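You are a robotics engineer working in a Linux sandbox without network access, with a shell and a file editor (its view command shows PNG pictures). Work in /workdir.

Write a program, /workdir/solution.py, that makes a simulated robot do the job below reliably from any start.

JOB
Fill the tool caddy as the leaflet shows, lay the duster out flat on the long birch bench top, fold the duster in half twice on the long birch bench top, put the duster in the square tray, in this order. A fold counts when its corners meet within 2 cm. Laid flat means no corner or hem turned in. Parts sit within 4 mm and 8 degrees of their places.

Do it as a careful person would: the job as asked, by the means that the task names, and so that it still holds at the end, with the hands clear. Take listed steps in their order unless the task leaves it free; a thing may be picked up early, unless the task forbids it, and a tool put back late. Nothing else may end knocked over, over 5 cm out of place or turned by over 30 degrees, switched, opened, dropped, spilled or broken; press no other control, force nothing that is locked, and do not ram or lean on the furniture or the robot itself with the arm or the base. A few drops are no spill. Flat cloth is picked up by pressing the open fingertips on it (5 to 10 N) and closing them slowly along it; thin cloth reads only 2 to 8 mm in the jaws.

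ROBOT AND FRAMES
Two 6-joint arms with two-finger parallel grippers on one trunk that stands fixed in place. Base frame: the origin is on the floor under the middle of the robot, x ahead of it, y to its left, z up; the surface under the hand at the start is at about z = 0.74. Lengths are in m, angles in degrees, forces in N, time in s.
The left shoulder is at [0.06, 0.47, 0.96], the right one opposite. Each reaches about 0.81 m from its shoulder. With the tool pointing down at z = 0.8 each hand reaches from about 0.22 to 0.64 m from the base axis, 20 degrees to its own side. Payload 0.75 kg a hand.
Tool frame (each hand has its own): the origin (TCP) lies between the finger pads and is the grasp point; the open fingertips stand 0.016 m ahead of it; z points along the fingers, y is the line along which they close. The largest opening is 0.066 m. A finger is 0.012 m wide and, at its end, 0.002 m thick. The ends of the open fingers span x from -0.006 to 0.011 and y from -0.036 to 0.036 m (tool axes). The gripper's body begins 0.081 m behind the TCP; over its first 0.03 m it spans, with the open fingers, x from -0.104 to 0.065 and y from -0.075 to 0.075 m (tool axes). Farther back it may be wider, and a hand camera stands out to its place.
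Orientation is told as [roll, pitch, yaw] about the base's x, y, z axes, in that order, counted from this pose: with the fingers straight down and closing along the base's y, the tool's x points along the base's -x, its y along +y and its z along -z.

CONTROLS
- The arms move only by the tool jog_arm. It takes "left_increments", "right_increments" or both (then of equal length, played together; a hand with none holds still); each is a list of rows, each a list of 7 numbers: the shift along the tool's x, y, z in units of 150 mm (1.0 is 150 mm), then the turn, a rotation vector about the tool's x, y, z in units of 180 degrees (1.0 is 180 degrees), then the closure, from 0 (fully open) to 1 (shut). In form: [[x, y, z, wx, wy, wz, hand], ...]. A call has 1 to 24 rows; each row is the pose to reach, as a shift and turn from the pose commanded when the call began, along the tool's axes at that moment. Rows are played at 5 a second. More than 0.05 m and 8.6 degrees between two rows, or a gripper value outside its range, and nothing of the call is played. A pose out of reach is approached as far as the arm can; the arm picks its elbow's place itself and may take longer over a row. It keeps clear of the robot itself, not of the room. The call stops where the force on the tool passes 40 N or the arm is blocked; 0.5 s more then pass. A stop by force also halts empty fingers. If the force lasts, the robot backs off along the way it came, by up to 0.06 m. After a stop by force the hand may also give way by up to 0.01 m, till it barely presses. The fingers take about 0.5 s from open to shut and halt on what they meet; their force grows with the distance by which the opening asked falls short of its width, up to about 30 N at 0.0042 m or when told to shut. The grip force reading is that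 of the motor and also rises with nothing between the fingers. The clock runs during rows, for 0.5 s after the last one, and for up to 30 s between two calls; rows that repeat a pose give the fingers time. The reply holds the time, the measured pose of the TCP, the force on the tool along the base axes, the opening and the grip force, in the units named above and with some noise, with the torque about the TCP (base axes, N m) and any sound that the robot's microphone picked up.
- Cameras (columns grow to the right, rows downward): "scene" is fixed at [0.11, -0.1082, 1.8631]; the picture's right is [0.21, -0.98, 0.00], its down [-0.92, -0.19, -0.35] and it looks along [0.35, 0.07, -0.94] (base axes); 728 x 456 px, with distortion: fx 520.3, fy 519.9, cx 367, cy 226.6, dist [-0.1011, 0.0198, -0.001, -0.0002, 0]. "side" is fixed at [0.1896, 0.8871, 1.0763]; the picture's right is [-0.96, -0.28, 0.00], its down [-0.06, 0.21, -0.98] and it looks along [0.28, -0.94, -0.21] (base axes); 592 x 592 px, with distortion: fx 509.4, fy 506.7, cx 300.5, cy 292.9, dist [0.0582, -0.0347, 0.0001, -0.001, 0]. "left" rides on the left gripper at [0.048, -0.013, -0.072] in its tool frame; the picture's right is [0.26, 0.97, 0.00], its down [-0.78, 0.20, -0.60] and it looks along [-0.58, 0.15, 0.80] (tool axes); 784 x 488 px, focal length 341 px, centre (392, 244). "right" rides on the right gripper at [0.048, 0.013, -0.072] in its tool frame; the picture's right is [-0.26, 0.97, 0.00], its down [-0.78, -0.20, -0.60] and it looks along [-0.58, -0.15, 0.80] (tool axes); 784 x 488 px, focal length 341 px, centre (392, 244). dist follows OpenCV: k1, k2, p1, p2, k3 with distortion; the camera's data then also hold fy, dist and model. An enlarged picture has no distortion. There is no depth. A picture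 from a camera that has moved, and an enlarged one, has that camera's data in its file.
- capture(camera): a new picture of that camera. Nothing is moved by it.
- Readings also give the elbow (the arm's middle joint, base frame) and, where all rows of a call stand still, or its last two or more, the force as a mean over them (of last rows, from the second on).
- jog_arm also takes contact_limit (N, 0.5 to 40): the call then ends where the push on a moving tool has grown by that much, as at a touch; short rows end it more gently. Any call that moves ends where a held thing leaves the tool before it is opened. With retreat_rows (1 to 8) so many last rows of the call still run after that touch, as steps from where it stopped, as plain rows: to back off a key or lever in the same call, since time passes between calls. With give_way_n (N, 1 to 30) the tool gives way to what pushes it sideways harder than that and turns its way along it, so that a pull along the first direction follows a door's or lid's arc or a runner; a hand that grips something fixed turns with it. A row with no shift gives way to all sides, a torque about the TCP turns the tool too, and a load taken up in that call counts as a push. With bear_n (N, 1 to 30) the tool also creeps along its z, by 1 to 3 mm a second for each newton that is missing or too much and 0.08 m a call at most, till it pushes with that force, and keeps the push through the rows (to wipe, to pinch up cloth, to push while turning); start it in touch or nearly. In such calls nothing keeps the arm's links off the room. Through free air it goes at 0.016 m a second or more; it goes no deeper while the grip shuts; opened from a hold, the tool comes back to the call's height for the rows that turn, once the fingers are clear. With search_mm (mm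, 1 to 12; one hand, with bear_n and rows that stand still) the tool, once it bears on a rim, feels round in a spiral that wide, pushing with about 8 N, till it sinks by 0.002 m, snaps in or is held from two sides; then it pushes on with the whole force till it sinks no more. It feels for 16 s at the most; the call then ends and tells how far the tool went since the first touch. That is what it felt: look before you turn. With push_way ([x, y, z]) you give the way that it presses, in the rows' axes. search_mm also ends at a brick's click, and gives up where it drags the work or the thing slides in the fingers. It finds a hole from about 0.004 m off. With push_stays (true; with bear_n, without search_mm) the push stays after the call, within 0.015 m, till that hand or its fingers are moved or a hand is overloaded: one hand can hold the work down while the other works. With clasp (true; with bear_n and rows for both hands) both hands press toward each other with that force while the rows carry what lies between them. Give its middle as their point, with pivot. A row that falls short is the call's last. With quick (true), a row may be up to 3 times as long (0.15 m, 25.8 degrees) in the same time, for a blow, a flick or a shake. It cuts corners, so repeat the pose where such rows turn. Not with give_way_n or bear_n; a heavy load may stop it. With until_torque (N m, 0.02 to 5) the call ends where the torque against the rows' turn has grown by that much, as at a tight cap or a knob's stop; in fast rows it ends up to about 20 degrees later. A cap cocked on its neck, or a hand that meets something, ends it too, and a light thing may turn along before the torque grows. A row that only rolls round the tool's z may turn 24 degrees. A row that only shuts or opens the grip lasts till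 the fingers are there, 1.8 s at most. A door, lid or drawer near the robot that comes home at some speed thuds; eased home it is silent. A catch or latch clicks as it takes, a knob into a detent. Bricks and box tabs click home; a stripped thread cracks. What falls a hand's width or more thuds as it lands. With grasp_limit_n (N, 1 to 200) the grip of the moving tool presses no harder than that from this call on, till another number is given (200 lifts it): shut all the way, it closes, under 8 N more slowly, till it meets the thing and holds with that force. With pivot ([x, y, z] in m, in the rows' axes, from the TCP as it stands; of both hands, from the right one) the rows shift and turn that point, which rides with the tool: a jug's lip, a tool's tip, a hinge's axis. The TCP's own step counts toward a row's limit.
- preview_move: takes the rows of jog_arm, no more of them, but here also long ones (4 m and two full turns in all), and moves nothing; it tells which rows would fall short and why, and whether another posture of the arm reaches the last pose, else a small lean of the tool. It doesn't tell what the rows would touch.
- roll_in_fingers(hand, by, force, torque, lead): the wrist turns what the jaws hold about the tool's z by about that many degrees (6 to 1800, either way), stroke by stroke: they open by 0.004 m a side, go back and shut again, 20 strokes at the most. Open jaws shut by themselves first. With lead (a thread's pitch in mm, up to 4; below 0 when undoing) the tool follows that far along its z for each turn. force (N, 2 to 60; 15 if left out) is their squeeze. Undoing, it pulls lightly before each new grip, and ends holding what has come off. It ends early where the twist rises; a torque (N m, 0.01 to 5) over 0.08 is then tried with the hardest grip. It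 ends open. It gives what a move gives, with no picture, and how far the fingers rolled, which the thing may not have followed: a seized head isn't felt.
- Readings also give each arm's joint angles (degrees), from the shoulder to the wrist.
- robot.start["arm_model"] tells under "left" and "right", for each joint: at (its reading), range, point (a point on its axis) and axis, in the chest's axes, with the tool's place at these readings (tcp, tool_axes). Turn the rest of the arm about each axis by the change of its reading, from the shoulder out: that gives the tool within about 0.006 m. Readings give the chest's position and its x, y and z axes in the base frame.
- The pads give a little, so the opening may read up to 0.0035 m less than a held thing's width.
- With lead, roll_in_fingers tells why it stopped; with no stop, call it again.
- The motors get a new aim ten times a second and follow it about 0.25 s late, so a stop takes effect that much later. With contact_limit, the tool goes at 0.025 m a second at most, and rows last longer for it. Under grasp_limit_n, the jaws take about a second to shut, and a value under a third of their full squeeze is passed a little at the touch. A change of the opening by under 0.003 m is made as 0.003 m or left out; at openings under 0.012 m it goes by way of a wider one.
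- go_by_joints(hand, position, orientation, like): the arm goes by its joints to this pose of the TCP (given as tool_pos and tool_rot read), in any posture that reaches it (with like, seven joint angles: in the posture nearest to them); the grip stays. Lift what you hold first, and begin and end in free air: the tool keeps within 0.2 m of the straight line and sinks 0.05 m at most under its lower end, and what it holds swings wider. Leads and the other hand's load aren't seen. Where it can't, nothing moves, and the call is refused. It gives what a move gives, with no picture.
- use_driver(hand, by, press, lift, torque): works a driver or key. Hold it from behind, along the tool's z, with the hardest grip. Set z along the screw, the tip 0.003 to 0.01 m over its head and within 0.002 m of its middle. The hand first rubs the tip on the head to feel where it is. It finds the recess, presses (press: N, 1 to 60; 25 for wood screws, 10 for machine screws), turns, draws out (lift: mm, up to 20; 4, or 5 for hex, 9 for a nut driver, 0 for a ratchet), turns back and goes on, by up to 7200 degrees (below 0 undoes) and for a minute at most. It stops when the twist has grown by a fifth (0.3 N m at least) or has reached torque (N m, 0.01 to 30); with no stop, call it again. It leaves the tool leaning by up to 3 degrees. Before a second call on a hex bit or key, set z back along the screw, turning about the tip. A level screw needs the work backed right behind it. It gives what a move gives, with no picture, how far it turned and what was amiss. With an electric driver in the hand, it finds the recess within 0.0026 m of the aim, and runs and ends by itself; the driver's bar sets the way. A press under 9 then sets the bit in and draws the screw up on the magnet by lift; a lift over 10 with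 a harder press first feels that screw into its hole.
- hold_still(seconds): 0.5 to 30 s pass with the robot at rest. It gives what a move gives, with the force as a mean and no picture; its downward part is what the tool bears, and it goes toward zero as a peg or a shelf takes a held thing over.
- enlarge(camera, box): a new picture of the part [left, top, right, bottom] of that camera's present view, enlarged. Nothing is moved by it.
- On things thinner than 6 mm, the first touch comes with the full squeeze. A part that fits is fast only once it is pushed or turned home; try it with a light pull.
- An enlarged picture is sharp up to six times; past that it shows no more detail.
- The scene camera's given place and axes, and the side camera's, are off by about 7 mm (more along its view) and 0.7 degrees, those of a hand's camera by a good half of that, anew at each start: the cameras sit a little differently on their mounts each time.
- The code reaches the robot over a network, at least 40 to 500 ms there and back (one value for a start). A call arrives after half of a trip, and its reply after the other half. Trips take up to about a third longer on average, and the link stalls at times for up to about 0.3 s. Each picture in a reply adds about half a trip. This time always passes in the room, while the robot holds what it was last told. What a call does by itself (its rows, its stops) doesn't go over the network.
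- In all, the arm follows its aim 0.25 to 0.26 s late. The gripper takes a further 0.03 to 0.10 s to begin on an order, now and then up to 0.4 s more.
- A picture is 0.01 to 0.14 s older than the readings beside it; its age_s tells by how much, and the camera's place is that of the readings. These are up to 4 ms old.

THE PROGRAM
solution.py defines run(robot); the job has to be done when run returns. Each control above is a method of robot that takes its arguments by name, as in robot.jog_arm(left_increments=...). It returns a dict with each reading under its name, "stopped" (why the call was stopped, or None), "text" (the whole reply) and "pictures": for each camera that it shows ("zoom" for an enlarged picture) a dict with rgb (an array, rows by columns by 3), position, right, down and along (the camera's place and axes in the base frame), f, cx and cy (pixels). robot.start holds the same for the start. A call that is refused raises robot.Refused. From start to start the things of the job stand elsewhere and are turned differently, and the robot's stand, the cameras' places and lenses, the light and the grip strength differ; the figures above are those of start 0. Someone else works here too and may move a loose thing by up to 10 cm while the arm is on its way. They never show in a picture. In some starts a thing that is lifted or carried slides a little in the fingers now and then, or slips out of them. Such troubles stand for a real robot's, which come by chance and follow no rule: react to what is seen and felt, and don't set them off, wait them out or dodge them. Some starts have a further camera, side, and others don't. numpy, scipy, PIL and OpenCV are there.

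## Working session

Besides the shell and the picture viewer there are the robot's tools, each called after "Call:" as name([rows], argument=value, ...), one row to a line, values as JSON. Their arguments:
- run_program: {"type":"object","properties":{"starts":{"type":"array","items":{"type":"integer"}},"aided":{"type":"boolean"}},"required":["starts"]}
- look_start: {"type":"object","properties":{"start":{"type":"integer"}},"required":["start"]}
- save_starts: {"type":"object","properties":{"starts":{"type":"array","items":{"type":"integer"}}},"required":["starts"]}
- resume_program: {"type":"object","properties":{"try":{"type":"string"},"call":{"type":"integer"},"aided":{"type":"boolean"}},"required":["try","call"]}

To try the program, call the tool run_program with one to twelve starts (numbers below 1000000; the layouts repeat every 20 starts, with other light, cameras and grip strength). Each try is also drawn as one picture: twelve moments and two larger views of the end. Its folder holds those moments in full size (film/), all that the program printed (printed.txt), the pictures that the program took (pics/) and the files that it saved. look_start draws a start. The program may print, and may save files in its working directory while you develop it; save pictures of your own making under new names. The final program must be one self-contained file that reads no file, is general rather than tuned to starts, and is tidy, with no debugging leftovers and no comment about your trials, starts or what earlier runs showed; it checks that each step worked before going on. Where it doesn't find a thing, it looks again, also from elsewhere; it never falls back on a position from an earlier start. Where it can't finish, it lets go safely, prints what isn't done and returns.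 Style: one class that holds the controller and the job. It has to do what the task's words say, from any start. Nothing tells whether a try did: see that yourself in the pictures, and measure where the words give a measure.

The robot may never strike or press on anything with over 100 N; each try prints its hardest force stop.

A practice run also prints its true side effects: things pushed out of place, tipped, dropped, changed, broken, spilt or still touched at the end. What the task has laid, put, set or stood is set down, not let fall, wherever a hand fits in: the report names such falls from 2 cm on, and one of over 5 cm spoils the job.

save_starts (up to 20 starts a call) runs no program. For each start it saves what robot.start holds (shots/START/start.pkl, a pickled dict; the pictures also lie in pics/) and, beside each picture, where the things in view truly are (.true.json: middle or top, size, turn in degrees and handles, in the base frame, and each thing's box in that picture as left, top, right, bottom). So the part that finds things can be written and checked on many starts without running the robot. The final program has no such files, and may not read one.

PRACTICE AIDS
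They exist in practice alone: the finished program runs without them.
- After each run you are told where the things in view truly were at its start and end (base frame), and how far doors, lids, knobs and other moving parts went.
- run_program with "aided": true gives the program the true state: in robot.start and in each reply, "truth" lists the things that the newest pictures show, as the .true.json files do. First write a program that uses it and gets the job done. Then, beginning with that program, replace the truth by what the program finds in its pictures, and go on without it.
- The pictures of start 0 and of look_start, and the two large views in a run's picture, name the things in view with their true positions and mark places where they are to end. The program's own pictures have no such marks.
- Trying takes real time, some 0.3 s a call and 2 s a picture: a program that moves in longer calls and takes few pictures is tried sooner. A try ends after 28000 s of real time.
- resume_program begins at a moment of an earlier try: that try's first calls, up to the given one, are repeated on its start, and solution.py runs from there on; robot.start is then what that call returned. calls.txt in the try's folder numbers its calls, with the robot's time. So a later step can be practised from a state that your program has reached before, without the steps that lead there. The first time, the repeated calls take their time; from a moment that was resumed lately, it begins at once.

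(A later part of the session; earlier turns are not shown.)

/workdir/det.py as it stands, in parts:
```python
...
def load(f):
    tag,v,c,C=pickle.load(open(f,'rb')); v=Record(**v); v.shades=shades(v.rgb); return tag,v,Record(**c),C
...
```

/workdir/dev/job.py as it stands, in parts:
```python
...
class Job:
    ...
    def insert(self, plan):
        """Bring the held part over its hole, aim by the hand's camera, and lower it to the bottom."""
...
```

```bash
cd /workdir && cat parts/10_motion.py; sed -n 1,75p parts/00_head.py
```

```text
class Job:
    """The arms' controller and the job. A step that cannot be done raises RuntimeError."""

    def __init__(self, robot):
        self.robot = robot
        self.state = robot.start
        self.links = {hand: self.measure_links(hand) for hand in HANDS}
        self.offsets = {hand: np.zeros(6) for hand in HANDS}
        self.lead = {hand: np.zeros(6) for hand in HANDS}
        self.closure = {hand: 0.0 for hand in HANDS}
        self.mounts = {camera: np.zeros(6) for camera in HANDS + ("scene",)}
        self.casts = {camera: np.zeros(3, np.float32) for camera in self.mounts}
        self.scene = None
        self.scene = self.view("scene", robot.start["pictures"]["scene"])
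        self.sightings = []
        self.caddy = self.board = self.tray = self.origin = None
        self.parts, self.letdowns, self.undone = {}, [], list(STEPS)
        self.pleats, self.released, self.misses = {}, [], 0
        self.chance = np.random.default_rng(1)
        self.shapes = {name: mesh(profile) for name, profile in PARTS.items()}

    # ---- Kinematics ----

    def measure_links(self, hand):
        model = self.robot.start["arm_model"][hand]
        shoulder, elbow, wrist = np.array(model["point"])[[1, 3, 5]]
        upper = elbow - shoulder
        outward = upper @ turn([0, 0, SIDE[hand] * model["at"][0] * DEGREE])[:, 0]
        return Record(shoulder=shoulder + self.state["chest position"], upper=length(upper),
                      crook=np.arctan2(outward, upper[2]) - model["at"][1] * DEGREE,
                      fore=length(wrist - elbow), hand=length(model["tcp"] - wrist))

    def forward(self, hand, joints):
        """The tool's pose at six joint angles."""
        links, side = self.links[hand], SIDE[hand]
        waist = turn([0, 0, side * joints[0]])
        fore = waist @ turn([0, joints[1] + joints[2] - np.pi / 2, 0])
        axes = (fore @ turn([side * joints[3], 0, 0]) @ turn([0, joints[4], 0])
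                @ turn([side * joints[5], 0, 0]) @ FLANGE)
        upper = waist @ turn([0, joints[1] + links.crook, 0]) @ UP
        return frame(links.shoulder + links.upper * upper + links.fore * fore[:, 0]
                     + links.hand * axes[:, 2], axes)

    def inverse(self, hand, pose):
        """The joint angles for a tool pose; out of reach, the arm is stretched toward it."""
        links, side = self.links[hand], SIDE[hand]
        wrist = pose[:3, 3] - links.hand * pose[:3, 2] - links.shoulder
        cosine = (wrist @ wrist - links.upper ** 2 - links.fore ** 2) / (2 * links.upper * links.fore)
        bend = np.arccos(np.clip(cosine, -1, 1))
        raised = np.arctan2(length(wrist[:2]), wrist[2]) - np.arctan2(
            links.fore * np.sin(bend), links.upper + links.fore * np.cos(bend))
        fore = turn([0, 0, heading(wrist)]) @ turn([0, raised + bend - np.pi / 2, 0])
        rest = fore.T @ pose[:3, :3] @ FLANGE.T
        return np.array([side * heading(wrist), raised - links.crook, bend + links.crook,
                         side * np.arctan2(rest[1, 0], -rest[2, 0]),
                         np.arccos(np.clip(rest[0, 0], -1, 1)),
                         side * np.arctan2(rest[0, 1], rest[0, 2])])

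    def slack(self, hand, *poses):
        """How far the joints stay from their limits at these poses; negative if out of reach."""
        joints = np.array([self.inverse(hand, pose) for pose in poses])
        return min((joints - JOINT_LOW).min(), (JOINT_HIGH - joints).min())

    def read_joints(self, hand):
        angles = Rotation.from_euler("xyz", self.state[hand + "_tool_rot"], degrees=True)
        return self.inverse(hand, frame(self.state[hand + "_tool_pos"],
                                        angles.as_matrix() @ FINGERS_DOWN))

    def joints(self, hand):
        return self.read_joints(hand) + self.offsets[hand]

    def pose(self, hand):
        """Where the tool truly is, as far as the calibration tells."""
        return self.forward(hand, self.joints(hand))

    def opening(self, hand):
        return self.state[hand + "_gripper_width"]

    # ---- Motion ----

    def call(self, control, **arguments):
        reply = getattr(self.robot, control)(**arguments)
        if "left_tool_pos" in reply:
            self.state = reply
        return reply

    def play(self, courses, closures=None, **options):
        """Play rows of joint angles for one or both hands; tells why they were stopped, if so.

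        Friction leaves each joint behind its command, so the command is kept ahead by that play.
        """
        courses = {hand: np.c_[course, np.broadcast_to((closures or self.closure)[hand], len(course))]
                   for hand, course in courses.items()}
        while all(map(len, courses.values())):
            rows, aims = {}, {}
            for hand, course in self.subdivide(courses).items():
                last, lead, wanted = self.joints(hand), self.lead[hand], self.lead[hand]
                start = self.forward(hand, last + lead - self.offsets[hand])
                rows[hand + "_increments"], courses[hand] = [], course[24:]
                for joints, grip in zip(course[:24, :6], course[:24, 6]):
                    wanted = np.clip(wanted + 3 * (joints - last), np.minimum(wanted, JOINT_PLAY[0]),
                                     np.maximum(wanted, JOINT_PLAY[1]))
                    lead = lead + np.clip(wanted - lead, -0.7 * DEGREE, 0.7 * DEGREE)
                    step = difference(start, self.forward(hand, joints + lead - self.offsets[hand]))
                    rows[hand + "_increments"].append(
                        np.r_[step[:3] / 0.15, step[3:] / np.pi, grip].tolist())
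                    last, aims[hand] = joints, (joints + lead, float(grip))
            stopped = self.call("jog_arm", **rows, **options)["stopped"]
            for hand, (aim, grip) in aims.items():
                self.lead[hand] = np.clip(aim - self.joints(hand), *JOINT_PLAY) * (not stopped)
                self.lead[hand][1:3] = self.strain(hand)
                self.closure[hand] = grip
            if stopped:
                return stopped
        return None

    def subdivide(self, courses):
        """Put rows in between wherever a course would step farther than a row may."""
        courses = {hand: np.vstack([np.r_[self.joints(hand), course[0, 6]], course])
                   for hand, course in courses.items()}
        count = len(next(iter(courses.values())))
        pieces = [max(self.rows_needed(hand, np.linspace(*course[row:row + 2, :6], 3), 0.036, 6.4)
                      for hand, course in courses.items()) for row in range(count - 1)]
        times = [row + piece / many for row, many in enumerate(pieces) for piece in range(1, many + 1)]
        return {hand: np.array([np.interp(times, range(count), column) for column in course.T]).T
                for hand, course in courses.items()}

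    def strain(self, hand):
        """How far the shoulder's and elbow's commands lead the joints, judged by the force."""
        links, joints = self.links[hand], self.joints(hand)
        waist = turn([0, 0, SIDE[hand] * joints[0]])
        elbow = links.shoulder + links.upper * waist @ turn([0, joints[1] + links.crook, 0]) @ UP
        levers = carry(self.pose(hand), -links.hand * UP) - [links.shoulder, elbow]
        return -JOINT_GIVE * np.cross(levers, self.state[hand + "_wrist_force"]) @ waist[:, 1]

    def eased(self, hand, pose, pivot=0.0, margin=-0.04):
        """The pose, tilted outward about a point of the tool's axis until it is within reach."""
        point = carry(pose, pivot * UP)
        outward = unit(at_height(point - self.links[hand].shoulder, 0))
        best = (-np.inf, pose)
        for tilt in range(80):
            axes = turn(np.cross(outward, UP) * tilt * DEGREE) @ pose[:3, :3]
            tilted = frame(point - pivot * axes[:, 2], axes)
            slack = self.slack(hand, tilted)
            if slack > best[0]:
                best = (slack, tilted)
            if slack > margin:
                break
        if self.inverse(hand, best[1])[2] < JOINT_LOW[2] - 0.08:
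            return self.eased(hand, shifted(pose, -0.01 * outward), pivot, margin)
        return best[1]

    def between(self, hand, start, end, fractions):
        """Joint rows along a straight line, turning the way that the wrist can follow."""
        change = self.inverse(hand, end) - self.inverse(hand, start)
        spin = SIDE[hand] * (change[0] - change[5]) * UP
        tilt = turn_of(turn(-spin) @ end[:3, :3] @ start[:3, :3].T)
        margin = min(-0.04, self.slack(hand, start, end) - 0.01)
        poses = [frame(start[:3, 3] + part * (end[:3, 3] - start[:3, 3]),
                       turn(part * spin) @ turn(part * tilt) @ start[:3, :3]) for part in fractions]
        return [self.inverse(hand, self.eased(hand, pose, margin=margin)) for pose in poses]

    def rows_needed(self, hand, course, stride, degrees=5.5):
        poses = [self.forward(hand, joints) for joints in course]
        steps = np.array([difference(a, b) for a, b in zip(poses, poses[1:])])
        size = max(length(steps[:, :3]).max() / stride, length(steps[:, 3:]).max() / DEGREE / degrees)
        return max(1, int(np.ceil(size * len(steps) - 0.01)))

    def move(self, paths, stride=0.031, **options):
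        """Take hands through their waypoints together, in straight lines."""
        paths = {hand: [self.pose(hand)] + list(np.reshape(path, (-1, 4, 4)))
                 for hand, path in paths.items()}
        courses = {hand: [] for hand in paths}
        legs = len(next(iter(paths.values()))) - 1
        for leg in range(legs):
            ends = {hand: path[leg:leg + 2] for hand, path in paths.items()}
            count = max(self.rows_needed(hand, self.between(hand, *pair, np.linspace(0, 1, 7)), stride)
                        for hand, pair in ends.items())
            fractions = np.arange(1, count + 1) / count
            if leg == 0 and count > 2:
                fractions = np.r_[0.35 / count, fractions]
            if leg == legs - 1 and count > 1:
                fractions = np.r_[fractions[:-1], 1 - 0.3 / count, 1, 1]
            for hand, pair in ends.items():
                courses[hand] += self.between(hand, *pair, fractions)
        return self.play(courses, **options)

    def settle(self, goals, tolerance=0.003, tries=3):
        """Correct small misses until the hands rest at their goals; tells the miss that is left."""
        for left in range(tries, -1, -1):
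            misses = {hand: difference(goal, self.pose(hand)) for hand, goal in goals.items()}
            misses = {hand: np.hypot(length(miss[:3]), 0.05 * length(miss[3:]))
                      for hand, miss in misses.items()}
            off = {hand: goals[hand] for hand in goals if misses[hand] > tolerance}
            if not off or not left:
                return max(misses.values())
            self.move(off)

    def trim(self, hand, spot, target, tolerance=0.001, tries=5):
        """Swing the wrist, which has the least play, until a spot of the tool is over a target."""
        for _ in range(tries):
            pose = self.pose(hand)
            miss = at_height(target - carry(pose, spot), 0)
            if length(miss) < tolerance:
                return
            wrist = carry(pose, -self.links[hand].hand * UP)
            lever = carry(pose, spot) - wrist
            swing = turn(0.7 * np.cross(UP, miss) / lever[2])
            self.move({hand: frame(wrist + swing @ (pose[:3, 3] - wrist), swing @ pose[:3, :3])})

    def creep(self, hand, spot, shift):
        """Shift a spot of the tool a little; sideways by swinging the wrist, which has least play."""
        pose = self.pose(hand)
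        point = carry(pose, spot)
        lever = point - carry(pose, -self.links[hand].hand * UP)
        swing = turn(np.cross(UP, shift) / min(lever[2], -0.15))
        axes = swing @ pose[:3, :3]
        step = difference(pose, frame(point + shift - axes @ spot, axes))
        count = 1 + int(length(shift) / 0.003)
        return self.call("jog_arm", **{hand + "_increments": [
            [*map(float, np.r_[step[:3] / 0.15, step[3:] / np.pi] * row / count), self.closure[hand]]
            for row in range(1, count + 1)]})["stopped"]

    def lower(self, hand, spot, target, tolerance, gate=0.0):
        """Lower a spot of the tool to a target in small steps; tells how far above it that ended.

        The spot is kept over the target, and passes the height `gate` only once it is well so.
        It ends early where the arm no longer follows, which means a light touch.
        """
        lag, waits = 0.0, 0
        miss = target - carry(self.pose(hand), spot)
        for _ in range(36):
            height, aside = -miss[2], at_height(miss, 0)
            if height < 0.0015 or lag > (0.004 if self.strain(hand)[0] > 1.6 * DEGREE else 0.012):
                break
            down = min(np.clip(0.5 * abs(height - gate), 0.003, 0.012), height + 0.001)
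            if height < gate - 0.003:
                aside *= length(aside) > 0.002
            elif height < gate + 0.006 and length(aside) > tolerance and waits < 5:
                down, waits = 0.0005, waits + 1
            if self.creep(hand, spot, 0.7 * aside - down * UP):
                break
            miss = target - carry(self.pose(hand), spot)
            lag = max(0.0, lag + down - (height + miss[2])) * (self.strain(hand)[0] > 0.4 * DEGREE)
        self.lead[hand][1:3] = self.strain(hand)
        return -miss[2]

    def set_opening(self, hands, width, rows=2, **options):
        for_all = np.full(rows, 1 - width / FULL_OPENING)
        return self.play({hand: [self.joints(hand)] * rows for hand in hands},
                         {hand: for_all for hand in hands}, **options)

    def route(self, hand, goal, height):
        """Waypoints up to a safe height, across and down."""
        here = self.pose(hand)
        return [self.eased(hand, shifted(pose, UP * max(0, height - pose[2, 3])))
                for pose in (here, goal)] + [goal]

    def travel(self, goals, height=0.93, tolerance=0.004):
        """Bring hands to their goals over the top of everything on the bench."""
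        stopped = self.move({hand: self.route(hand, goal, height) for hand, goal in goals.items()})
        if not stopped:
            self.settle(goals, tolerance)
        return stopped

    def park(self, *hands):
        """Take hands back over the robot's own stand, out of the scene camera's way."""
        goals = {hand: self.forward(hand, PARKED) for hand in hands}
        goals = {hand: goal for hand, goal in goals.items()
                 if length(goal[:3, 3] - self.pose(hand)[:3, 3]) > 0.03}
        if goals:
            self.travel(goals, 0.97, 0.03)
"""Fill the tool caddy, then flatten the duster, fold it twice and put it in the tray.

Lengths are in metres, angles in radians unless a name says otherwise, and poses are
4 x 4 matrices in the base frame.
"""
from collections import namedtuple
from itertools import permutations, product
from types import SimpleNamespace as Record

import cv2
import numpy as np
from scipy import ndimage
from scipy.optimize import least_squares
from scipy.spatial.transform import Rotation

# The robot.
HANDS = ("left", "right")
SIDE = {"left": -1.0, "right": 1.0}
DEGREE = np.pi / 180
UP = np.array([0.0, 0.0, 1.0])
FINGERS_DOWN = np.diag([-1.0, 1.0, -1.0])
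FLANGE = np.array([[0.0, 0.0, 1.0], [0.0, 1.0, 0.0], [-1.0, 0.0, 0.0]])
JOINT_LOW = DEGREE * np.array([-165, -95, 34, -100, 20, -168])
JOINT_HIGH = DEGREE * np.array([165, 64, 165, 100, 120, 168])
JOINT_PLAY = DEGREE * np.array([[-0.3, -0.75, -0.4, -0.14, -0.14, -0.14],
                                [0.3, 0.5, 0.3, 0.14, 0.14, 0.14]])
JOINT_GIVE = 0.42 * DEGREE
PARKED = DEGREE * np.array([80, -20, 115, 0, 85, 0])
STAND = (0.2, 0.85)
REACH = 0.768
PINCH_REACH = 0.68
FULL_OPENING = 0.066
FINGERTIP = 0.016
HAND_CAMERA = np.array([0.048, 0.0, -0.072])

# The bench and the things on it.
BENCH = 0.74
BOARD = np.array([0.30, 0.25, 0.009])
CADDY = np.array([0.092, 0.172, 0.034])
BOARD_TOP = BENCH + BOARD[2]
CADDY_TOP = BOARD_TOP + CADDY[2]
TRAY = np.array([0.23, 0.23, 0.025])
WOOD = np.array([0.28, -0.42])
GREY = np.array([-0.03, 0.05, 5.02])
# The caddy's holes as the leaflet shows them from above, and the coloured rings round them.
HOLES = {
    "red tube": (0.023, -0.056), "blue tube": (0.023, 0.0), "black tube": (0.023, 0.056),
    "yellow tube": (-0.023, 0.056), "dropper": (-0.023, 0.0), "punch": (-0.023, -0.056),
}
RINGS = {
    "red tube": (0.01685, (0.90, 0.46)), "blue tube": (0.01685, (-0.96, 1.13)),
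    "black tube": (0.01685, (-0.27, 0.46)), "yellow tube": (0.01685, (-0.07, -0.77)),
    "punch": (0.01285, (-1.04, 0.31)),
}
# The parts, in the leaflet's order. Each is a profile of (height, half width, material up to there).
PARTS = {colour + " tube": [(0, 0.012, colour), (0.001, 0.013, colour), (0.032, 0.013, colour),
                            (0.049, 0.013, "white"), (0.067, 0.0133, colour), (0.068, 0.0124, colour),
                            (0.068, 0, colour)] for colour in ("red", "blue", "black", "yellow")}
PARTS["dropper"] = [(0, 0.0105, "cream"), (0.0015, 0.012, "cream"), (0.0505, 0.012, "cream"),
                    (0.052, 0.0105, "cream"), (0.052, 0.0075, "cream"), (0.0615, 0.0075, "white"),
                    (0.066, 0.0032, "white"), (0.08, 0.0016, "white"), (0.08, 0, "white")]
PARTS["punch"] = [(0, 0.0078, "teal"), (0.0012, 0.009, "teal"), (0.0505, 0.009, "teal"),
                  (0.0595, 0.004, "teal"), (0.0595, 0.002, "teal"), (0.084, 0.002, "steel"),
                  (0.084, 0, "steel")]
# Materials: their tint, how pale it may look, and the range of their brightness (see shades).
MATERIALS = {
    "red": (1.15, 0.05, 0.4, 3.8, 5.2), "blue": (-0.68, 0.72, 0.5, 4.0, 5.3),
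    "yellow": (0.22, -1.22, 0.55, 4.0, 5.3), "teal": (-0.82, -0.03, 0.5, 4.0, 5.1),
    "black": (0.02, 0.01, 0, 3.0, 4.2), "white": (0.02, -0.04, 0, 5.15, 6.0),
    "cream": (0.09, -0.34, 0.85, 4.6, 5.5), "steel": (0.01, -0.04, 0, 4.2, 5.1),
}
HOLE_DEPTH = 0.024
GRIP_HEIGHT = 0.05
LEANS = (-65, -55, -45, 0, 20, 45, 55, 65)
DUSTER = 0.30
```

```bash
cd /workdir && for s in 165 166 169; do echo == $s; grep -n -m3 -E "STOP|not found" runs/073_start$s/out.txt | cut -c1-150; done; echo; f=runs/073_start165/out.txt; n=$(grep -n -m1 STOP $f | cut -d: -f1); sed -n "$((n-10)),$((n+6))p" $f | cut -c1-200; echo; f=runs/073_start166/out.txt; n=$(grep -n -m1 STOP $f | cut -d: -f1); sed -n "$((n-10)),$((n+8))p" $f | cut -c1-200; echo; f=runs/073_start169/out.txt; n=$(grep -n -m1 "not found" $f | cut -d: -f1); sed -n "$((n-14)),$((n+1))p" $f | cut -c1-200; ls runs/073_start169 | head -30
```

```text
== 165
71:[264 421s 516r] STOP stopped in row 9 (right hand): the arm was blocked; the commanded pose is now the measured one
72:[265 423s 522r] STOP stopped in row 9 (right hand): the arm was blocked; the commanded pose is now the measured one
== 166
96:[348 779s 960r] STOP stopped in row 16 (right hand): the held thing left the tool; the commanded pose is now the measured one
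135:[452 1106s 1399r] STOP stopped in row 16 (right hand): the held thing left the tool; the commanded pose is now the measured one
147:[485 1210s 1658r] STOP stopped in row 15 (left hand): the held thing left the tool; the commanded pose is now the measured one
== 169
74:[292 427s 456r] STOP stopped in row 16 (right hand): the held thing left the tool; the commanded pose is now the measured one
79:[313 460s 551r] TROUBLE RuntimeError('the duster was not found')
80:[319 460s 556r] TROUBLE RuntimeError('the duster was not found')

[233 349s 387r] SPREAD 2.0 1.0 0.0
[239 364s 409r] pinch left corner 0 31 lean 7/0 w 1.8
[239 364s 409r] pinch right corner 1 78 lean 7/0 w 1.8
[249 384s 459r] held 0.45 open 0.6 top 0.774 [[19, -10, 26], [116, 246, 4], [155, 323, 5], [224, 102, 1]] quad [[47, 43], [2, 268], [165, 352], [230, 97]] sides [230 184 262 191] gaps [ 5 20 10  9]
[249 384s 459r] hems [ 79.6 146.1] -14 0.266 False
[255 396s 473r] see 0.64 open 0.66 top 0.771 [[-13, -7, 10], [115, 243, 3], [148, 325, 5], [224, 100, 1]] quad [[-13, -5], [-10, 320], [157, 353], [233, 96]] sides [325 170 268 266] gaps [ 1 20 11 12]
[255 396s 473r] MARK it255
[255 396s 473r] SPREAD 1.9 1.0 0.7
[261 414s 496r] pinch left corner 0 20 lean 2/0 w 0.7
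[261 414s 496r] pinch right corner 3 18 lean 7/-30 w 1.4
[264 421s 516r] STOP stopped in row 9 (right hand): the arm was blocked; the commanded pose is now the measured one
[265 423s 522r] STOP stopped in row 9 (right hand): the arm was blocked; the commanded pose is now the measured one
[274 439s 562r] see 0.21 open 0.19 top 1.026 [[-191, -245, 286], [-108, -225, 28], [-29, -86, 10], [-96, -187, 24]] quad [[-207, -336], [-234, -303], [-33, -85], [24, -157]] sides [ 42 297  92 293] ga
[274 439s 562r] MARK it274
[278 439s 571r] see 0.21 open 0.19 top 1.026 [[-191, -245, 286], [-108, -225, 28], [-29, -86, 10], [-96, -187, 24]] quad [[-207, -336], [-234, -302], [-33, -85], [24, -158]] sides [ 43 296  93 292] ga
[278 439s 571r] MARK it278
[282 439s 581r] see 0.21 open 0.19 top 1.026 [[-192, -245, 286], [-108, -225, 28], [-29, -86, 10], [-96, -187, 24]] quad [[-208, -336], [-233, -305], [-33, -85], [25, -158]] sides [ 40 298  93 294] ga

[324 690s 863r] see 0.81 open 0.83 top 0.782 [[39, -16, 1], [90, 253, 4], [227, 330, 42], [274, 96, 1]] quad [[39, -18], [12, 286], [236, 349], [318, 79]] sides [305 233 282 295] gaps [ 3 16  3 30]
[327 702s 877r] SMOOTH 1 2
[329 706s 880r] see 0.85 open 0.86 top 0.781 [[39, -16, 1], [81, 248, 3], [227, 330, 41], [274, 96, 1]] quad [[39, -18], [7, 288], [236, 350], [318, 79]] sides [308 238 282 295] gaps [ 4 20  4 30]
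[332 719s 895r] SMOOTH 1 1
[334 723s 899r] see 0.85 open 0.86 top 0.781 [[39, -16, 1], [83, 247, 8], [227, 330, 41], [274, 96, 1]] quad [[39, -18], [9, 288], [236, 350], [318, 79]] sides [307 236 283 295] gaps [ 4 19  4 30]
[337 736s 913r] SMOOTH 3 3
[339 742s 918r] see 0.87 open 0.88 top 0.778 [[42, -16, 1], [85, 246, 3], [233, 334, 38], [280, 90, 1]] quad [[43, -20], [10, 287], [243, 350], [323, 71]] sides [308 241 289 294] gaps [ 6 17  1 27]
[342 755s 936r] SMOOTH 2 1
[344 760s 941r] see 0.86 open 0.88 top 0.761 [[42, -16, 1], [86, 246, 3], [234, 341, 17], [280, 91, 1]] quad [[43, -20], [12, 285], [234, 351], [322, 72]] sides [306 232 293 293] gaps [ 6 17  6 26]
[344 760s 943r] SPREAD 1.0 0.9 0.4
[348 779s 960r] STOP stopped in row 16 (right hand): the held thing left the tool; the commanded pose is now the measured one
[350 782s 969r] pinch left corner 0 15 lean 2/0 w 1.4
[350 782s 969r] pinch right corner 1 43 lean 2/0 w 1.9
[357 799s 1011r] held 0.64 open 0.82 top 0.766 [[9, 2, 11], [44, 263, 6], [212, 337, 17], [243, 81, 1]] quad [[6, 83], [-12, 290], [214, 346], [278, 69]] sides [208 233 285 272] gaps [ 4 22  8 23]
[357 799s 1011r] hems [49.3 87.4] -13 0.266 False
[363 813s 1028r] see 0.85 open 0.87 top 0.761 [[-1, 4, 13], [48, 263, 4], [212, 340, 17], [243, 84, 1]] quad [[-7, 2], [-19, 305], [213, 349], [278, 71]] sides [303 236 285 293] gaps [ 9 16  8 23]
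[363 813s 1028r] MARK it363
[363 813s 1028r] SLIDE 19
[368 832s 1044r] see 0.86 open 0.88 top 0.765 [[33, -2, 13], [74, 257, 4], [231, 342, 25], [266, 91, 1]] quad [[27, -5], [5, 296], [235, 354], [312, 73]] sides [302 237 291 295] gaps [ 8 16  3 29]

[272 371s 360r] survey red:IN blu:IN bla:IN yel:IN dro:IN pun:IN [0.535, 0.08, 0.766] -90.0
[272 371s 360r] MARK caddy
[274 371s 362r] see 0.22 open 0.24 top 0.797 [[256, 132, 1], [267, 214, 12], [99, 143, 1], [120, 101, 2]] quad [[93, 82], [59, 224], [269, 219], [278, 123]] sides [146 210  96 189] gaps [32 37  4 12]
[274 371s 362r] MARK it274
[274 371s 362r] DRAG 0.5 0.5
[279 387s 384r] pinch right corner 2 14 lean 0/0 w 1.8
[288 411s 430r] see 0.36 open 0.39 top 0.77 [[258, 312, 3], [218, 219, 1], [-7, 44, 1], [199, 134, 0]] quad [[-9, 46], [249, 319], [292, 172], [34, 5]] sides [377 154 308  59] gaps [ 5  6 29 30]
[288 411s 430r] MARK it288
[288 411s 430r] SPREAD 1.3 0.7 0.0
[292 427s 456r] STOP stopped in row 16 (right hand): the held thing left the tool; the commanded pose is now the measured one
[294 430s 464r] pinch left corner 2 24 lean 21/0 w 2.0
[294 430s 464r] pinch right corner 3 50 lean 0/0 w 2.0
[303 448s 522r] held 0.15 open 0.26 top 0.779 [[84, 338, 35], [57, 257, 11], [-28, -9, 16], [44, 224, 12]] quad [[-27, 64], [56, 358], [104, 338], [-11, 57]] sides [306  52 304  17] gaps [ 9 20  6  2]
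[303 448s 522r] hems [303.4 206.4] 22 0.266 True
[313 460s 551r] TROUBLE RuntimeError('the duster was not found')
[319 460s 556r] TROUBLE RuntimeError('the duster was not found')
caddy.pkl
cal.pkl
calls.txt
film
film.png
it274.pkl
it288.pkl
log.pkl
out.txt
pics
printed.txt
s274_see.png
s288_see.png
s303_held.png
solution.py
```

```bash
cd /workdir && cat dev/exp.py | head -150; cat solution.py | tail -40; sed -n 75,100p parts/00_head.py
```

```text
import sys,time,pickle,traceback
from job import *
import job
np.set_printoptions(precision=1,suppress=True,linewidth=200)
class Exp(Job):
    """experiment wrapper: logs calls, keeps truth"""
    shut=1; squeeze=25
    def __init__(s,robot,resume=None,closure=None):
        s.n=0; s.t0=time.time(); s.log=[]; s.truth={}; s.views=[]; s.note(robot.start)
        if resume is None:
            super().__init__(robot); s.sidepic=robot.start['pictures'].get('side'); return
        s.robot=robot; s.state=robot.start; s.restore(resume); s.sightings=[]; s.views=[None]
        if not hasattr(s,'sidepic'): s.sidepic=pickle.load(open(f"/workdir/shots/{resume.split('start')[1].split('/')[0]}/start.pkl",'rb'))['pictures']['side']
        s.smoothed=[]; s.pleats={}; s.released=getattr(s,'released',[]); s.misses=0; s.choose_ground()
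        if 'left_tool_pos' not in s.state: s.call('hold_still',seconds=.5)
        for h in HANDS:
            s.lead[h]=np.zeros(6); s.lead[h][1:3]=s.strain(h); s.closure[h]=1. if s.opening(h)<.012 else 1-s.opening(h)/FULL_OPENING
    def note(s,r):
        if r.get('truth'):
            s.all=r['truth']
            for t in r['truth']: s.truth[t['name']]=t
    def call(s,control,**kw):
        r=super().call(control,**kw); s.n+=1; s.note(r)
        s.log.append((control,kw,{k:v for k,v in r.items() if k not in('pictures','text')}))
        if r.get('stopped') and 'contact_limit' not in kw: s.say('STOP',r['stopped'])
        return r
    def view(s,camera,picture):
        v=super().view(camera,picture)
        s.views.append((s.n,{k:x for k,x in vars(v).items() if k not in('rgb','shades','blurred')},getattr(s,'all',None),s.state.get(camera+'_gripper_width'))); return v
    def say(s,*a):
        with open('out.txt','a') as f: print(f"[{s.n} {s.state['clock']:.0f}s {time.time()-s.t0:.0f}r]",*a,file=f)
    def keep(s):
        return {k:v for k,v in vars(s).items() if k not in('robot','state','log','views','n','t0','truth','all','sightings')}
    def mark(s,name):
        pickle.dump((s.n,s.keep()),open(name+'.pkl','wb')); s.say('MARK',name)
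    def restore(s,path):
        n,d=pickle.load(open(path,'rb')); vars(s).update(d); s.n=n
    def dump(s): pickle.dump((s.log,s.views,s.keep()),open('log.pkl','wb'))
    def prep(s): s.prepare()
    def go(s,f):
        try: f(s)
        except Exception as e: s.say(" < ".join(f"{f.name}:{f.lineno}" for f in traceback.extract_tb(e.__traceback__)[::-1][:7]),repr(e)); print('EXC',repr(e)[:150])
        s.dump()
    def prepare(s):
        super().prepare()
        c=np.array(s.truth['tool caddy']['centre']); s.tc=frame(at_height(c,CADDY_TOP))
        s.fix=s.caddy@np.linalg.inv(s.tc); s.choose_ground()
        s.say('cal',len(s.sightings),s.fix[:3,3]*1000,*[np.degrees(s.offsets[h]) for h in HANDS]); s.mark('cal')
    def check(s,tag,plan):
        ts=[t for t in s.all if any(k in t['name'] for k in('tube','dropper','punch'))]
        P=s.pose(plan.hand)@plan.held; mid=carry(P,s.shapes[plan.name].height/2*UP); t=min(ts,key=lambda t:length(np.array(t['centre'])-mid))
        hole=np.array(s.truth['tool caddy']['centre'])+turn(np.radians(s.truth['tool caddy']['yaw']+90)*UP)@[*HOLES[plan.name],0]; hole[2]=.759
        e=mid-plan.goal[:3,3]; tr=np.array(t['centre'])-hole
        s.say(tag,'foot',(P[:3,3]-plan.goal[:3,3])*1000,'est-true',(e-tr)*1000,'tilt',round(np.degrees(np.arccos(P[2,2])),1),t['tilt'],'yaw',t['yaw'],'F',s.state[plan.hand+'_wrist_force'])
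    def survey(s):
        old=dict(s.parts); super().survey()
        T=parts_of(s.all,s.fix); s.say('survey',*[f"{n[:3]}:"+('LOST' if n not in s.parts else 'IN' if s.seated(n) else ('lie' if s.parts[n][2,2]<.7 else '')+(f"{length(carry(s.parts[n],.034*UP)-carry(T[n],.034*UP))*1000:.0f}" if n in T else '?')) for n in PARTS],s.truth['tool caddy']['centre'],s.truth['tool caddy']['yaw'])
    def under(s,far,onward,aims): s.say('under2',(far+s.extent(s.see_cloth(),-onward,aims))*1000)
    def pinched(s,*ps):
      for p in ps:
        d=length(s.corners()-p.point); s.say('pinch',p.hand,'corner',d.argmin(),round(d.min()*1000),'lean',f'{np.degrees(np.arccos(-p.pose[2,2])):.0f}/{np.degrees(wrapped(p.yaw-p.along)):.0f}','w',round(s.opening(p.hand)*1000,1))
    def corners(s): return carry(s.fix,s.truth['duster']['own_corners'])
    def see_cloth(s,*a):
        c=super().see_cloth(*a); s.draw(c.view,'held' if s.pleats else 'see',c,a[0] if a and a[0] is not None else ()); return c
    def snap(s,tag=''):
        m=carry(s.fix,s.truth['duster']['centre']) if not s.pleats else at_height(s.fingertip(list(s.pleats)[0]),BENCH)+[.04,.06,0]; v=s.look_down(m[:2]-.22,m[:2]+.22); s.draw(v,tag,None,m)
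    def draw(s,v,tag,c=None,mid=()):
        m=s.origin; lo,hi=m[:2]-(.04,.36),m[:2]+(.40,.03)
        if len(mid): lo,hi=mid[:2]-(.22,.195),mid[:2]+(.22,.195)
        g=ground(lo,hi,BENCH+.003,.001)[::-1,::-1]
        t=np.ascontiguousarray(np.nan_to_num(sample(v.rgb.astype(np.float32),project(v,g))).astype(np.uint8))
        px=lambda p:(int((g[0,0,1]-p[1])*1000),int((g[0,0,0]-p[0])*1000))
        if c:
            for q in c.tips: cv2.line(t,px(q.point),px(q.point+.016*q.inward),(0,0,255),1); cv2.putText(t,f'{q.angle:.0f}/{q.trust*10:.0f}',px(q.point-.012*q.inward),0,.45,(0,0,255),1)
        msg=[tag,c and round(c.share,2)]
        if 'duster' in s.truth:
            d=s.truth['duster']
            for i,p in enumerate(s.corners()): cv2.circle(t,px(p),2,(255,0,0),-1); cv2.putText(t,str(i),px(p-[.004,.004,0]),0,.5,(255,0,0),1)
            msg+=['open',d['lies_open'],'top',d['top_z'],((s.corners()-m)*[1000,-1000,1000]).round().astype(int).tolist()]
        if c: msg+=['quad',((c.corners-m)[:,:2]*[1000,-1000]).round().astype(int).tolist(),'sides',(c.sides*1000).round().astype(int),'gaps',(c.gaps*1000).round().astype(int)]
        cv2.imwrite(f's{s.n:03d}_{tag}.png',t[:,:,::-1]); s.say(*msg)
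    def hand(s,h,tag=''):
        v=s.look(h); c=project(v,s.fingertip(h)).astype(int); im=v.rgb[max(0,c[1]-110):c[1]+150,max(0,c[0]-130):c[0]+130]
        cv2.imwrite(f's{s.n:03d}_{h[0]}{tag}.png',im[:,:,::-1])
    def tails(s,tag=''):
        C=s.corners(); s.say(tag,*[f"{h[0]} tip {((s.fingertip(h)-s.origin)*[1000,-1000,1000]).round()} corner {((C[length(C-s.fingertip(h)).argmin()]-s.fingertip(h))*[1000,-1000,1000]).round()}" for h in s.pleats])
    def variant(s):
        n=int(open('/workdir/v/n').read()); open('/workdir/v/n','w').write(str(n+1)); s.say('VARIANT',n); return n
    def rep(s,h,tag=''): s.say(tag,h,s.fingertip(h)*1000,'F',s.state[h+'_wrist_force'],'w',s.opening(h),s.state[h+'_finger_force'],s.state['stopped'])
    def side(s,tag=''):
        p=s.sidepic
        if p is None or not getattr(s,'sides',False): return
        from u import proj
        c=s.caddy[:3,3]; uv=proj(p,np.array([[x,c[1]-y,z] for x in (c[0]-.27,c[0]+.12) for y in (.28,.4) for z in (.73,1.17)]))
        box=np.clip(np.r_[uv.min(0),uv.max(0)],0,591).astype(int).tolist()
        r=s.robot.enlarge(camera='side',box=box); s.note(r); z=r['pictures']['zoom']['rgb']; s.n+=1; s.views.append(None)
        if 'duster' in s.truth: s.say('side',tag,((s.corners()-s.origin)*[1000,-1000,1000]).round().astype(int).tolist())
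        k=440/max(z.shape); cv2.imwrite(f's{s.n:03d}_side_{tag}.png',cv2.resize(z,None,fx=k,fy=k,interpolation=cv2.INTER_AREA)[:,:,::-1])
COL=['black','blue','red','yellow']
def parts_of(ts,fix=np.eye(4)):
    out={}; tubes=[t for t in ts if t['name']=='parts tube']
    if len(tubes)<4: tubes=[]
    for n,t in list(zip([c+' tube' for c in COL],tubes))+[(n,t) for t in ts for n in('dropper','punch') if n in t['name']]:
        R=turn([0,0,np.radians(t['yaw'])])
        if t['tilt']>45: R=np.array([[0,1,0],[0,0,-1],[-1,0,0.]])
        out[n]=fix@frame(np.array(t['centre'])-R[:,2]*t['size'][2]/2,R)
    return out
def closeup(s,q,tag,size=.045):
    """scene close-up round a point, with true corners"""
    v=s.look_down(q[:2]-size-.01,q[:2]+size+.01); cell=size*2/225
    g=ground(q[:2]-size,q[:2]+size,BENCH+.003,cell)[::-1,::-1]
    t=np.ascontiguousarray(np.nan_to_num(sample(v.rgb.astype(np.float32),project(v,g))).astype(np.uint8))[:225,:225].copy()
    for i,p in enumerate(s.corners()):
        px=(int((g[0,0,1]-p[1])/cell),int((g[0,0,0]-p[0])/cell)); cv2.circle(t,px,2,(255,0,0),-1); cv2.putText(t,f'{i} z{(p[2]-BENCH)*1000:.0f}',px,0,.45,(255,0,0),1)
    cv2.imwrite(f's{s.n:03d}_c{tag}.png',t[:,:,::-1]); s.say('closeup',tag,((s.corners()-s.origin)*[1000,-1000,1000]).round().astype(int).tolist(),s.truth['duster']['lies_open'])
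Exp.closeup=closeup
def meet(s,tag=''):
    C=s.corners(); D=length(C[:,None]-C)*1000
    s.say('MEET',tag,*[f'{a}{b}:{D[a,b]:.0f}' for a in range(4) for b in range(a) if D[a,b]<120],'open',s.truth['duster']['lies_open'],((C-s.origin)*[1000,-1000,1000]).round().astype(int).tolist())
Exp.meet=meet
def auto(robot,*pats):
    """the Exp resumed from the mark whose clock matches"""
    import glob,re
    for pat in pats:
        for f in sorted(glob.glob(f'/workdir/runs/{pat}/out.txt')):
            for m in re.finditer(r'\[(\d+) (\d+)s \d+r\] MARK (\w+)',open(f).read()):
                if abs(int(m[2])-robot.start['clock'])<2.5: return Exp(robot,f.replace('out.txt',m[3]+'.pkl'))
    raise RuntimeError('no mark')
def peek(s,h,q,yaws,tag):
    """hand-camera close-ups of a point from several headings"""
    for yaw in yaws:
        for lean in (0,-15,15,-30,30):
            A=pointing(np.radians(yaw),np.radians(lean)); P=frame(at_height(q,BENCH+.05)+.045*at_height(A[:,0],0),A)
            if s.slack(h,P)>0: break
        else: continue
        s.closure[h]=0.; s.move({h:s.route(h,P,.86)})
        v=s.look(h); c=project(v,at_height(q,BENCH+.005)); box=np.clip(np.r_[c-95,c+95],0,[783,487,783,487]).astype(int).tolist()
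        z=s.view(h,s.call('enlarge',camera=h,box=box)['pictures']['zoom']); im=z.rgb.copy()
        for i,p in enumerate(s.corners()):
            px=tuple(project(z,p).astype(int).tolist())
            if max(map(abs,px))<2000: cv2.circle(im,px,4,(255,0,0),-1); cv2.putText(im,str(i),px,0,1,(255,0,0),2)
        cv2.imwrite(f's{s.n:03d}_peek{tag}{yaw}.png',im[:,:,::-1])
    s.meet(tag)
Exp.peek=peek

def detail(s,c,tag):
    half=np.ptp(c.outline,axis=0)[:2]/2+.02; v=s.look_down(c.middle[:2]-half,c.middle[:2]+half)
    pickle.dump((tag,{k:x for k,x in vars(v).items() if k not in('shades','blurred')},{k:x for k,x in vars(c).items() if k not in('view','inside','light')},s.corners()),open(f'd{s.n:03d}_{tag}.pkl','wb'))
Exp.detail=detail

import sys,os; sys.path.insert(0,'/workdir/dev')
from exp import *
import job
job.LEEWAYS=(.003,)*9
class Late(Exception): pass
class X(Exp):
    def late(s): return time.time()-s.t0>3300 or os.path.exists('/workdir/v/stop')
    def find_tray(s):
        if s.late() and not s.folding: raise Late()
        return super().find_tray()
    folding=False
    def flatten(s):
        s.folding=False; c=super().flatten(); s.folding=not s.late(); return c
def main(s):
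    s.prepare(); s.fill_caddy(); s.mark('caddy')
    while True:
        try: s.do_duster(); s.say('DONE'); s.released=[Record(point=c,trust=0.) for c in s.see_cloth(s.tray[:3,3]).corners[:3]]
        except RuntimeError as e: s.say('TROUBLE',repr(e)); s.let_go()
        except Late: return
        s.dump()
def run(robot): X(robot).go(main)
DUSTER = 0.30
STAGGER = 0.008  # The first fold is laid so far to the left, as the second one pushes its inner layer out.
INSETS = (0.0, 0.01, -0.007, 0.02, 0.032)  # By how much a grip may be moved along a hem to find room.
MOST_LAYS = 30
LEEWAYS = (0.0, 0.001, 0.002, 0.003, 0.005, 0.008)  # For judging the folds, from round to round.
STEPS = ["fill the caddy", "lay the duster flat", "fold it once", "fold it again", "put it in the tray"]
CORNERS = np.array([(-1, 1, 0), (-1, -1, 0), (1, -1, 0), (1, 1, 0)])

# A place to pinch cloth: the opening, the degrees that the pleat may be off, how sure it is to be a
# corner, the slope by which the fingertip on that side is to stand lower than the other, the way
# toward the fingertip that is to stand still while the jaws close, and the berth to give the tray.
Grip = namedtuple("Grip", "point width leeway trust dip still berth",
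                  defaults=(0.0, np.zeros(3), np.zeros(3), 0.004))


def turn(vector):
    """The rotation matrix of a rotation vector."""
    return cv2.Rodrigues(np.array(vector, float))[0]


def turn_of(axes):
    """The rotation vector of a rotation matrix."""
    return Rotation.from_matrix(axes).as_rotvec()


def frame(position=(0, 0, 0), axes=np.eye(3)):
```

```bash
cd /workdir && python - <<'E'
import cv2,numpy as np
ims=[cv2.imread(f) for f in ['runs/073_start169/s288_see.png','runs/073_start169/s303_held.png','runs/073_start165/s255_see.png']]
cv2.imwrite('v/a.png',np.hstack(ims))
E
ls runs/073_start165/film runs/073_start169/film; sed -n 258,268p runs/073_start165/calls.txt | cut -c1-200; echo; sed -n 295,314p runs/073_start169/calls.txt | cut -c1-160; grep -c "" runs/073_start166/out.txt; tail -12 runs/073_start166/out.txt | cut -c1-220
```

```text
runs/073_start165/film:
00_0s.png
01_40s.png
02_89s.png
03_129s.png
04_183s.png
05_263s.png
06_329s.png
07_460s.png
08_627s.png
09_771s.png
10_901s.png
11_1038s.png

runs/073_start169/film:
00_0s.png
01_41s.png
02_101s.png
03_148s.png
04_213s.png
05_335s.png
06_463s.png
07_699s.png
08_816s.png
09_953s.png
10_1170s.png
11_1326s.png
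258 407.2 s jog_arm
259 408.0 s jog_arm
260 413.0 s jog_arm
261 414.4 s jog_arm
262 416.6 s jog_arm
263 418.8 s jog_arm
264 421.2 s jog_arm
265 423.4 s jog_arm
266 427.8 s jog_arm
267 429.2 s jog_arm
268 430.8 s jog_arm

295 431.9 s jog_arm
296 434.1 s jog_arm
297 436.4 s jog_arm
298 438.7 s jog_arm
299 439.5 s jog_arm
300 440.3 s jog_arm
301 445.8 s jog_arm
302 447.8 s jog_arm
303 447.9 s enlarge
304 449.5 s jog_arm
305 451.1 s jog_arm
306 456.6 s jog_arm
307 460.4 s jog_arm
308 460.5 s enlarge
309 461.0 s enlarge
310 461.2 s enlarge
311 461.5 s enlarge
312 461.8 s enlarge
313 462.1 s enlarge
314 462.5 s enlarge
270
[751 1965s 3171r] SPREAD 0.9 0.3 0.5
[757 1986s 3192r] STOP stopped in row 15 (left hand): the held thing left the tool; the commanded pose is now the measured one
[759 1989s 3201r] pinch left corner 1 16 lean 7/15 w 1.7
[759 1989s 3201r] pinch right corner 3 68 lean 2/0 w 1.9
[766 2007s 3245r] held 0.26 open 0.4 top 0.788 [[194, 204, 1], [17, 0, 13], [132, 213, 1], [8, 276, 4]] quad [[-8, 98], [-3, 294], [200, 222], [114, 57]] sides [196 215 186 128] gaps [11 12 17 14]
[766 2007s 3245r] hems [247.  105.7] 19 0.266 False
[772 2021s 3265r] see 0.4 open 0.42 top 0.786 [[194, 203, 3], [17, 0, 12], [132, 213, 1], [12, 276, 4]] quad [[-37, 28], [14, 301], [202, 205], [33, -20]] sides [278 211 281  85] gaps [27 11  8 23]
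[772 2021s 3265r] MARK it772
[772 2021s 3265r] SPREAD 1.1 0.4 0.7
[777 2045s 3308r] pinch left corner 1 49 lean 7/0 w 0.7
[777 2045s 3308r] pinch right corner 0 13 lean 7/0 w 1.9
[779 2051s 3325r] STOP stopped in row 11 (right hand): the held thing left the tool; the commanded pose is now the measured one
```

View /workdir/v/a.png

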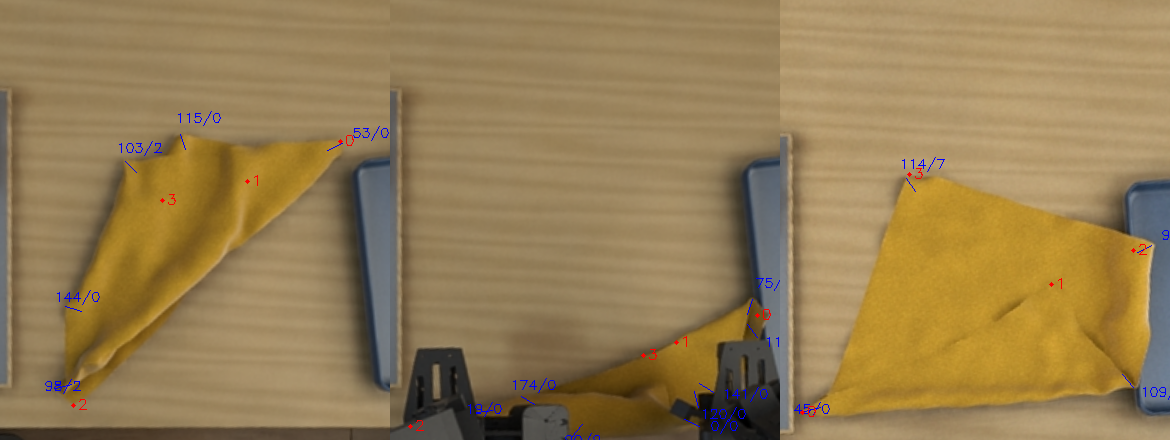

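```bash
cd /workdir && cat > t40.py <<'E'
import sys,pickle; sys.path.insert(0,'/workdir/dev')
import numpy as np
np.set_printoptions(precision=3,suppress=True,linewidth=200)
log,views,keep=pickle.load(open(f'runs/{sys.argv[1]}/log.pkl','rb'))
a,b=int(sys.argv[2]),int(sys.argv[3])
for i,(c,kw,r) in list(enumerate(log,1))[a-1:b]:
    if 'left_tool_pos' not in r:
        d=[t for t in r.get('truth',[]) if t['name']=='duster']
        print(i,c,d and np.array(d[0]['own_corners']).round(2).tolist()); continue
    print(i,c[:3],*[f"{h[0]}{len(kw.get(h+'_increments',[]))} {np.array(r[h+'_tool_pos'])} w{r[h+'_gripper_width']*1000:.1f} F{np.linalg.norm(r[h+'_wrist_force']):.0f}" for h in('left','right')],(r['stopped'] or '')[:60])
    if len(sys.argv)>4: print('    ',r['left_joint angles'],r['right_joint angles'])
E
python t40.py 073_start165 260 274 j; python t40.py 073_start166 774 800
```

```text
260 jog l18 [ 0.282 -0.02   0.759] w0.7 F13 r18 [ 0.492 -0.108  0.756] w1.4 F13 
     [64.9, 51.2, 0.0, 67.3, 2.1, 60.5, 41.0] [38.1, 61.4, 0.0, 47.4, 5.6, 74.9, 86.0]
261 jog l4 [ 0.281 -0.015  0.759] w0.7 F12 r4 [ 0.489 -0.111  0.756] w1.4 F17 
     [64.8, 50.9, 0.0, 67.9, 2.1, 61.3, 40.9] [38.1, 61.1, 0.0, 48.1, 5.3, 75.3, 86.0]
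262 jog l8 [ 0.286 -0.015  0.899] w0.7 F5 r8 [ 0.481 -0.108  0.894] w1.4 F5 
     [64.9, 40.9, 0.0, 58.6, 0.3, 81.2, 41.7] [41.5, 48.6, 0.0, 45.3, -2.2, 88.5, 91.8]
263 jog l8 [ 0.317 -0.018  0.96 ] w0.4 F4 r8 [ 0.466 -0.174  0.963] w1.4 F15 
     [62.2, 45.8, 0.0, 37.8, -0.1, 97.4, 16.8] [36.8, 31.7, 0.0, 62.4, -1.9, 87.4, 109.4]
264 jog l13 [0.225 0.109 1.014] w0.4 F5 r0 [ 0.392 -0.093  0.968] w1.4 F5 stopped in row 9 (right hand): the arm was blocked; the comm
     [66.2, 5.2, 0.0, 92.5, -1.5, 78.6, 2.9] [47.3, 31.1, 0.0, 62.5, 3.6, 87.3, 109.4]
265 jog l0 [0.24  0.106 1.016] w0.4 F2 r20 [ 0.419 -0.082  0.962] w1.4 F5 stopped in row 9 (right hand): the arm was blocked; the comm
     [64.9, 5.9, 0.0, 91.2, -2.6, 77.5, 2.9] [46.3, 39.4, 0.0, 49.2, 2.4, 93.5, 129.1]
266 jog l0 [0.242 0.102 1.011] w0.7 F15 r19 [ 0.322 -0.051  0.788] w1.4 F20 
     [64.8, 6.6, 0.0, 91.3, -2.2, 76.4, 2.8] [58.4, 39.3, 0.0, 84.3, -1.2, 54.0, 131.4]
267 jog l0 [0.239 0.105 1.011] w0.7 F6 r3 [ 0.337 -0.082  0.768] w23.4 F3 
     [64.9, 6.6, 0.0, 91.3, -2.2, 77.7, 2.8] [55.6, 41.0, 0.0, 85.7, -3.0, 54.9, 131.4]
268 jog l0 [0.239 0.105 1.011] w0.7 F6 r5 [ 0.336 -0.084  0.835] w23.4 F5 
     [64.9, 6.6, 0.0, 91.3, -2.2, 77.7, 2.8] [55.5, 33.9, 0.0, 84.3, -2.9, 63.9, 131.2]
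269 jog l24 [0.152 0.182 1.03 ] w0.7 F8 r24 [ 0.194 -0.176  1.015] w23.4 F8 
     [72.7, -11.4, 0.0, 108.3, -0.6, 81.5, -1.1] [67.1, -5.7, 0.0, 105.2, -2.6, 81.2, 45.6]
270 jog l12 [0.1   0.225 1.039] w0.7 F7 r12 [ 0.108 -0.228  1.039] w23.4 F7 
     [80.9, -20.6, 0.0, 115.0, -0.1, 86.0, -0.8] [80.6, -20.0, 0.0, 114.6, -2.2, 87.0, -0.5]
271 enlarge [[0.1, 0.24, 1.03], [0.18, 0.22, 0.77], [0.26, 0.08, 0.75], [0.19, 0.18, 0.76]]
272 enlarge [[0.1, 0.24, 1.03], [0.18, 0.22, 0.77], [0.26, 0.08, 0.75], [0.19, 0.18, 0.76]]
273 enlarge [[0.1, 0.24, 1.03], [0.18, 0.22, 0.77], [0.26, 0.08, 0.75], [0.19, 0.18, 0.76]]
274 enlarge [[0.1, 0.24, 1.03], [0.18, 0.22, 0.77], [0.26, 0.08, 0.75], [0.19, 0.18, 0.76]]
774 jog l7 [ 0.352 -0.038  0.808] w27.6 F4 r7 [ 0.477 -0.203  0.808] w27.8 F4 
775 jog l6 [ 0.35  -0.036  0.767] w27.6 F4 r6 [ 0.476 -0.205  0.769] w27.8 F4 
776 jog l18 [ 0.347 -0.038  0.757] w4.6 F13 r18 [ 0.475 -0.203  0.76 ] w1.9 F19 
777 jog l4 [ 0.348 -0.035  0.757] w0.7 F15 r4 [ 0.475 -0.203  0.76 ] w1.9 F8 
778 jog l8 [ 0.352 -0.038  0.895] w0.5 F17 r8 [ 0.469 -0.198  0.895] w1.9 F5 
779 jog l17 [0.231 0.09  1.008] w0.5 F6 r0 [ 0.473 -0.196  0.905] w0.0 F8 stopped in row 11 (right hand): the held thing left the tool
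780 jog l0 [0.231 0.09  1.008] w0.5 F5 r3 [ 0.472 -0.196  0.905] w24.0 F5 
781 jog l0 [0.231 0.09  1.008] w0.5 F5 r5 [ 0.47  -0.196  0.973] w24.0 F5 
```

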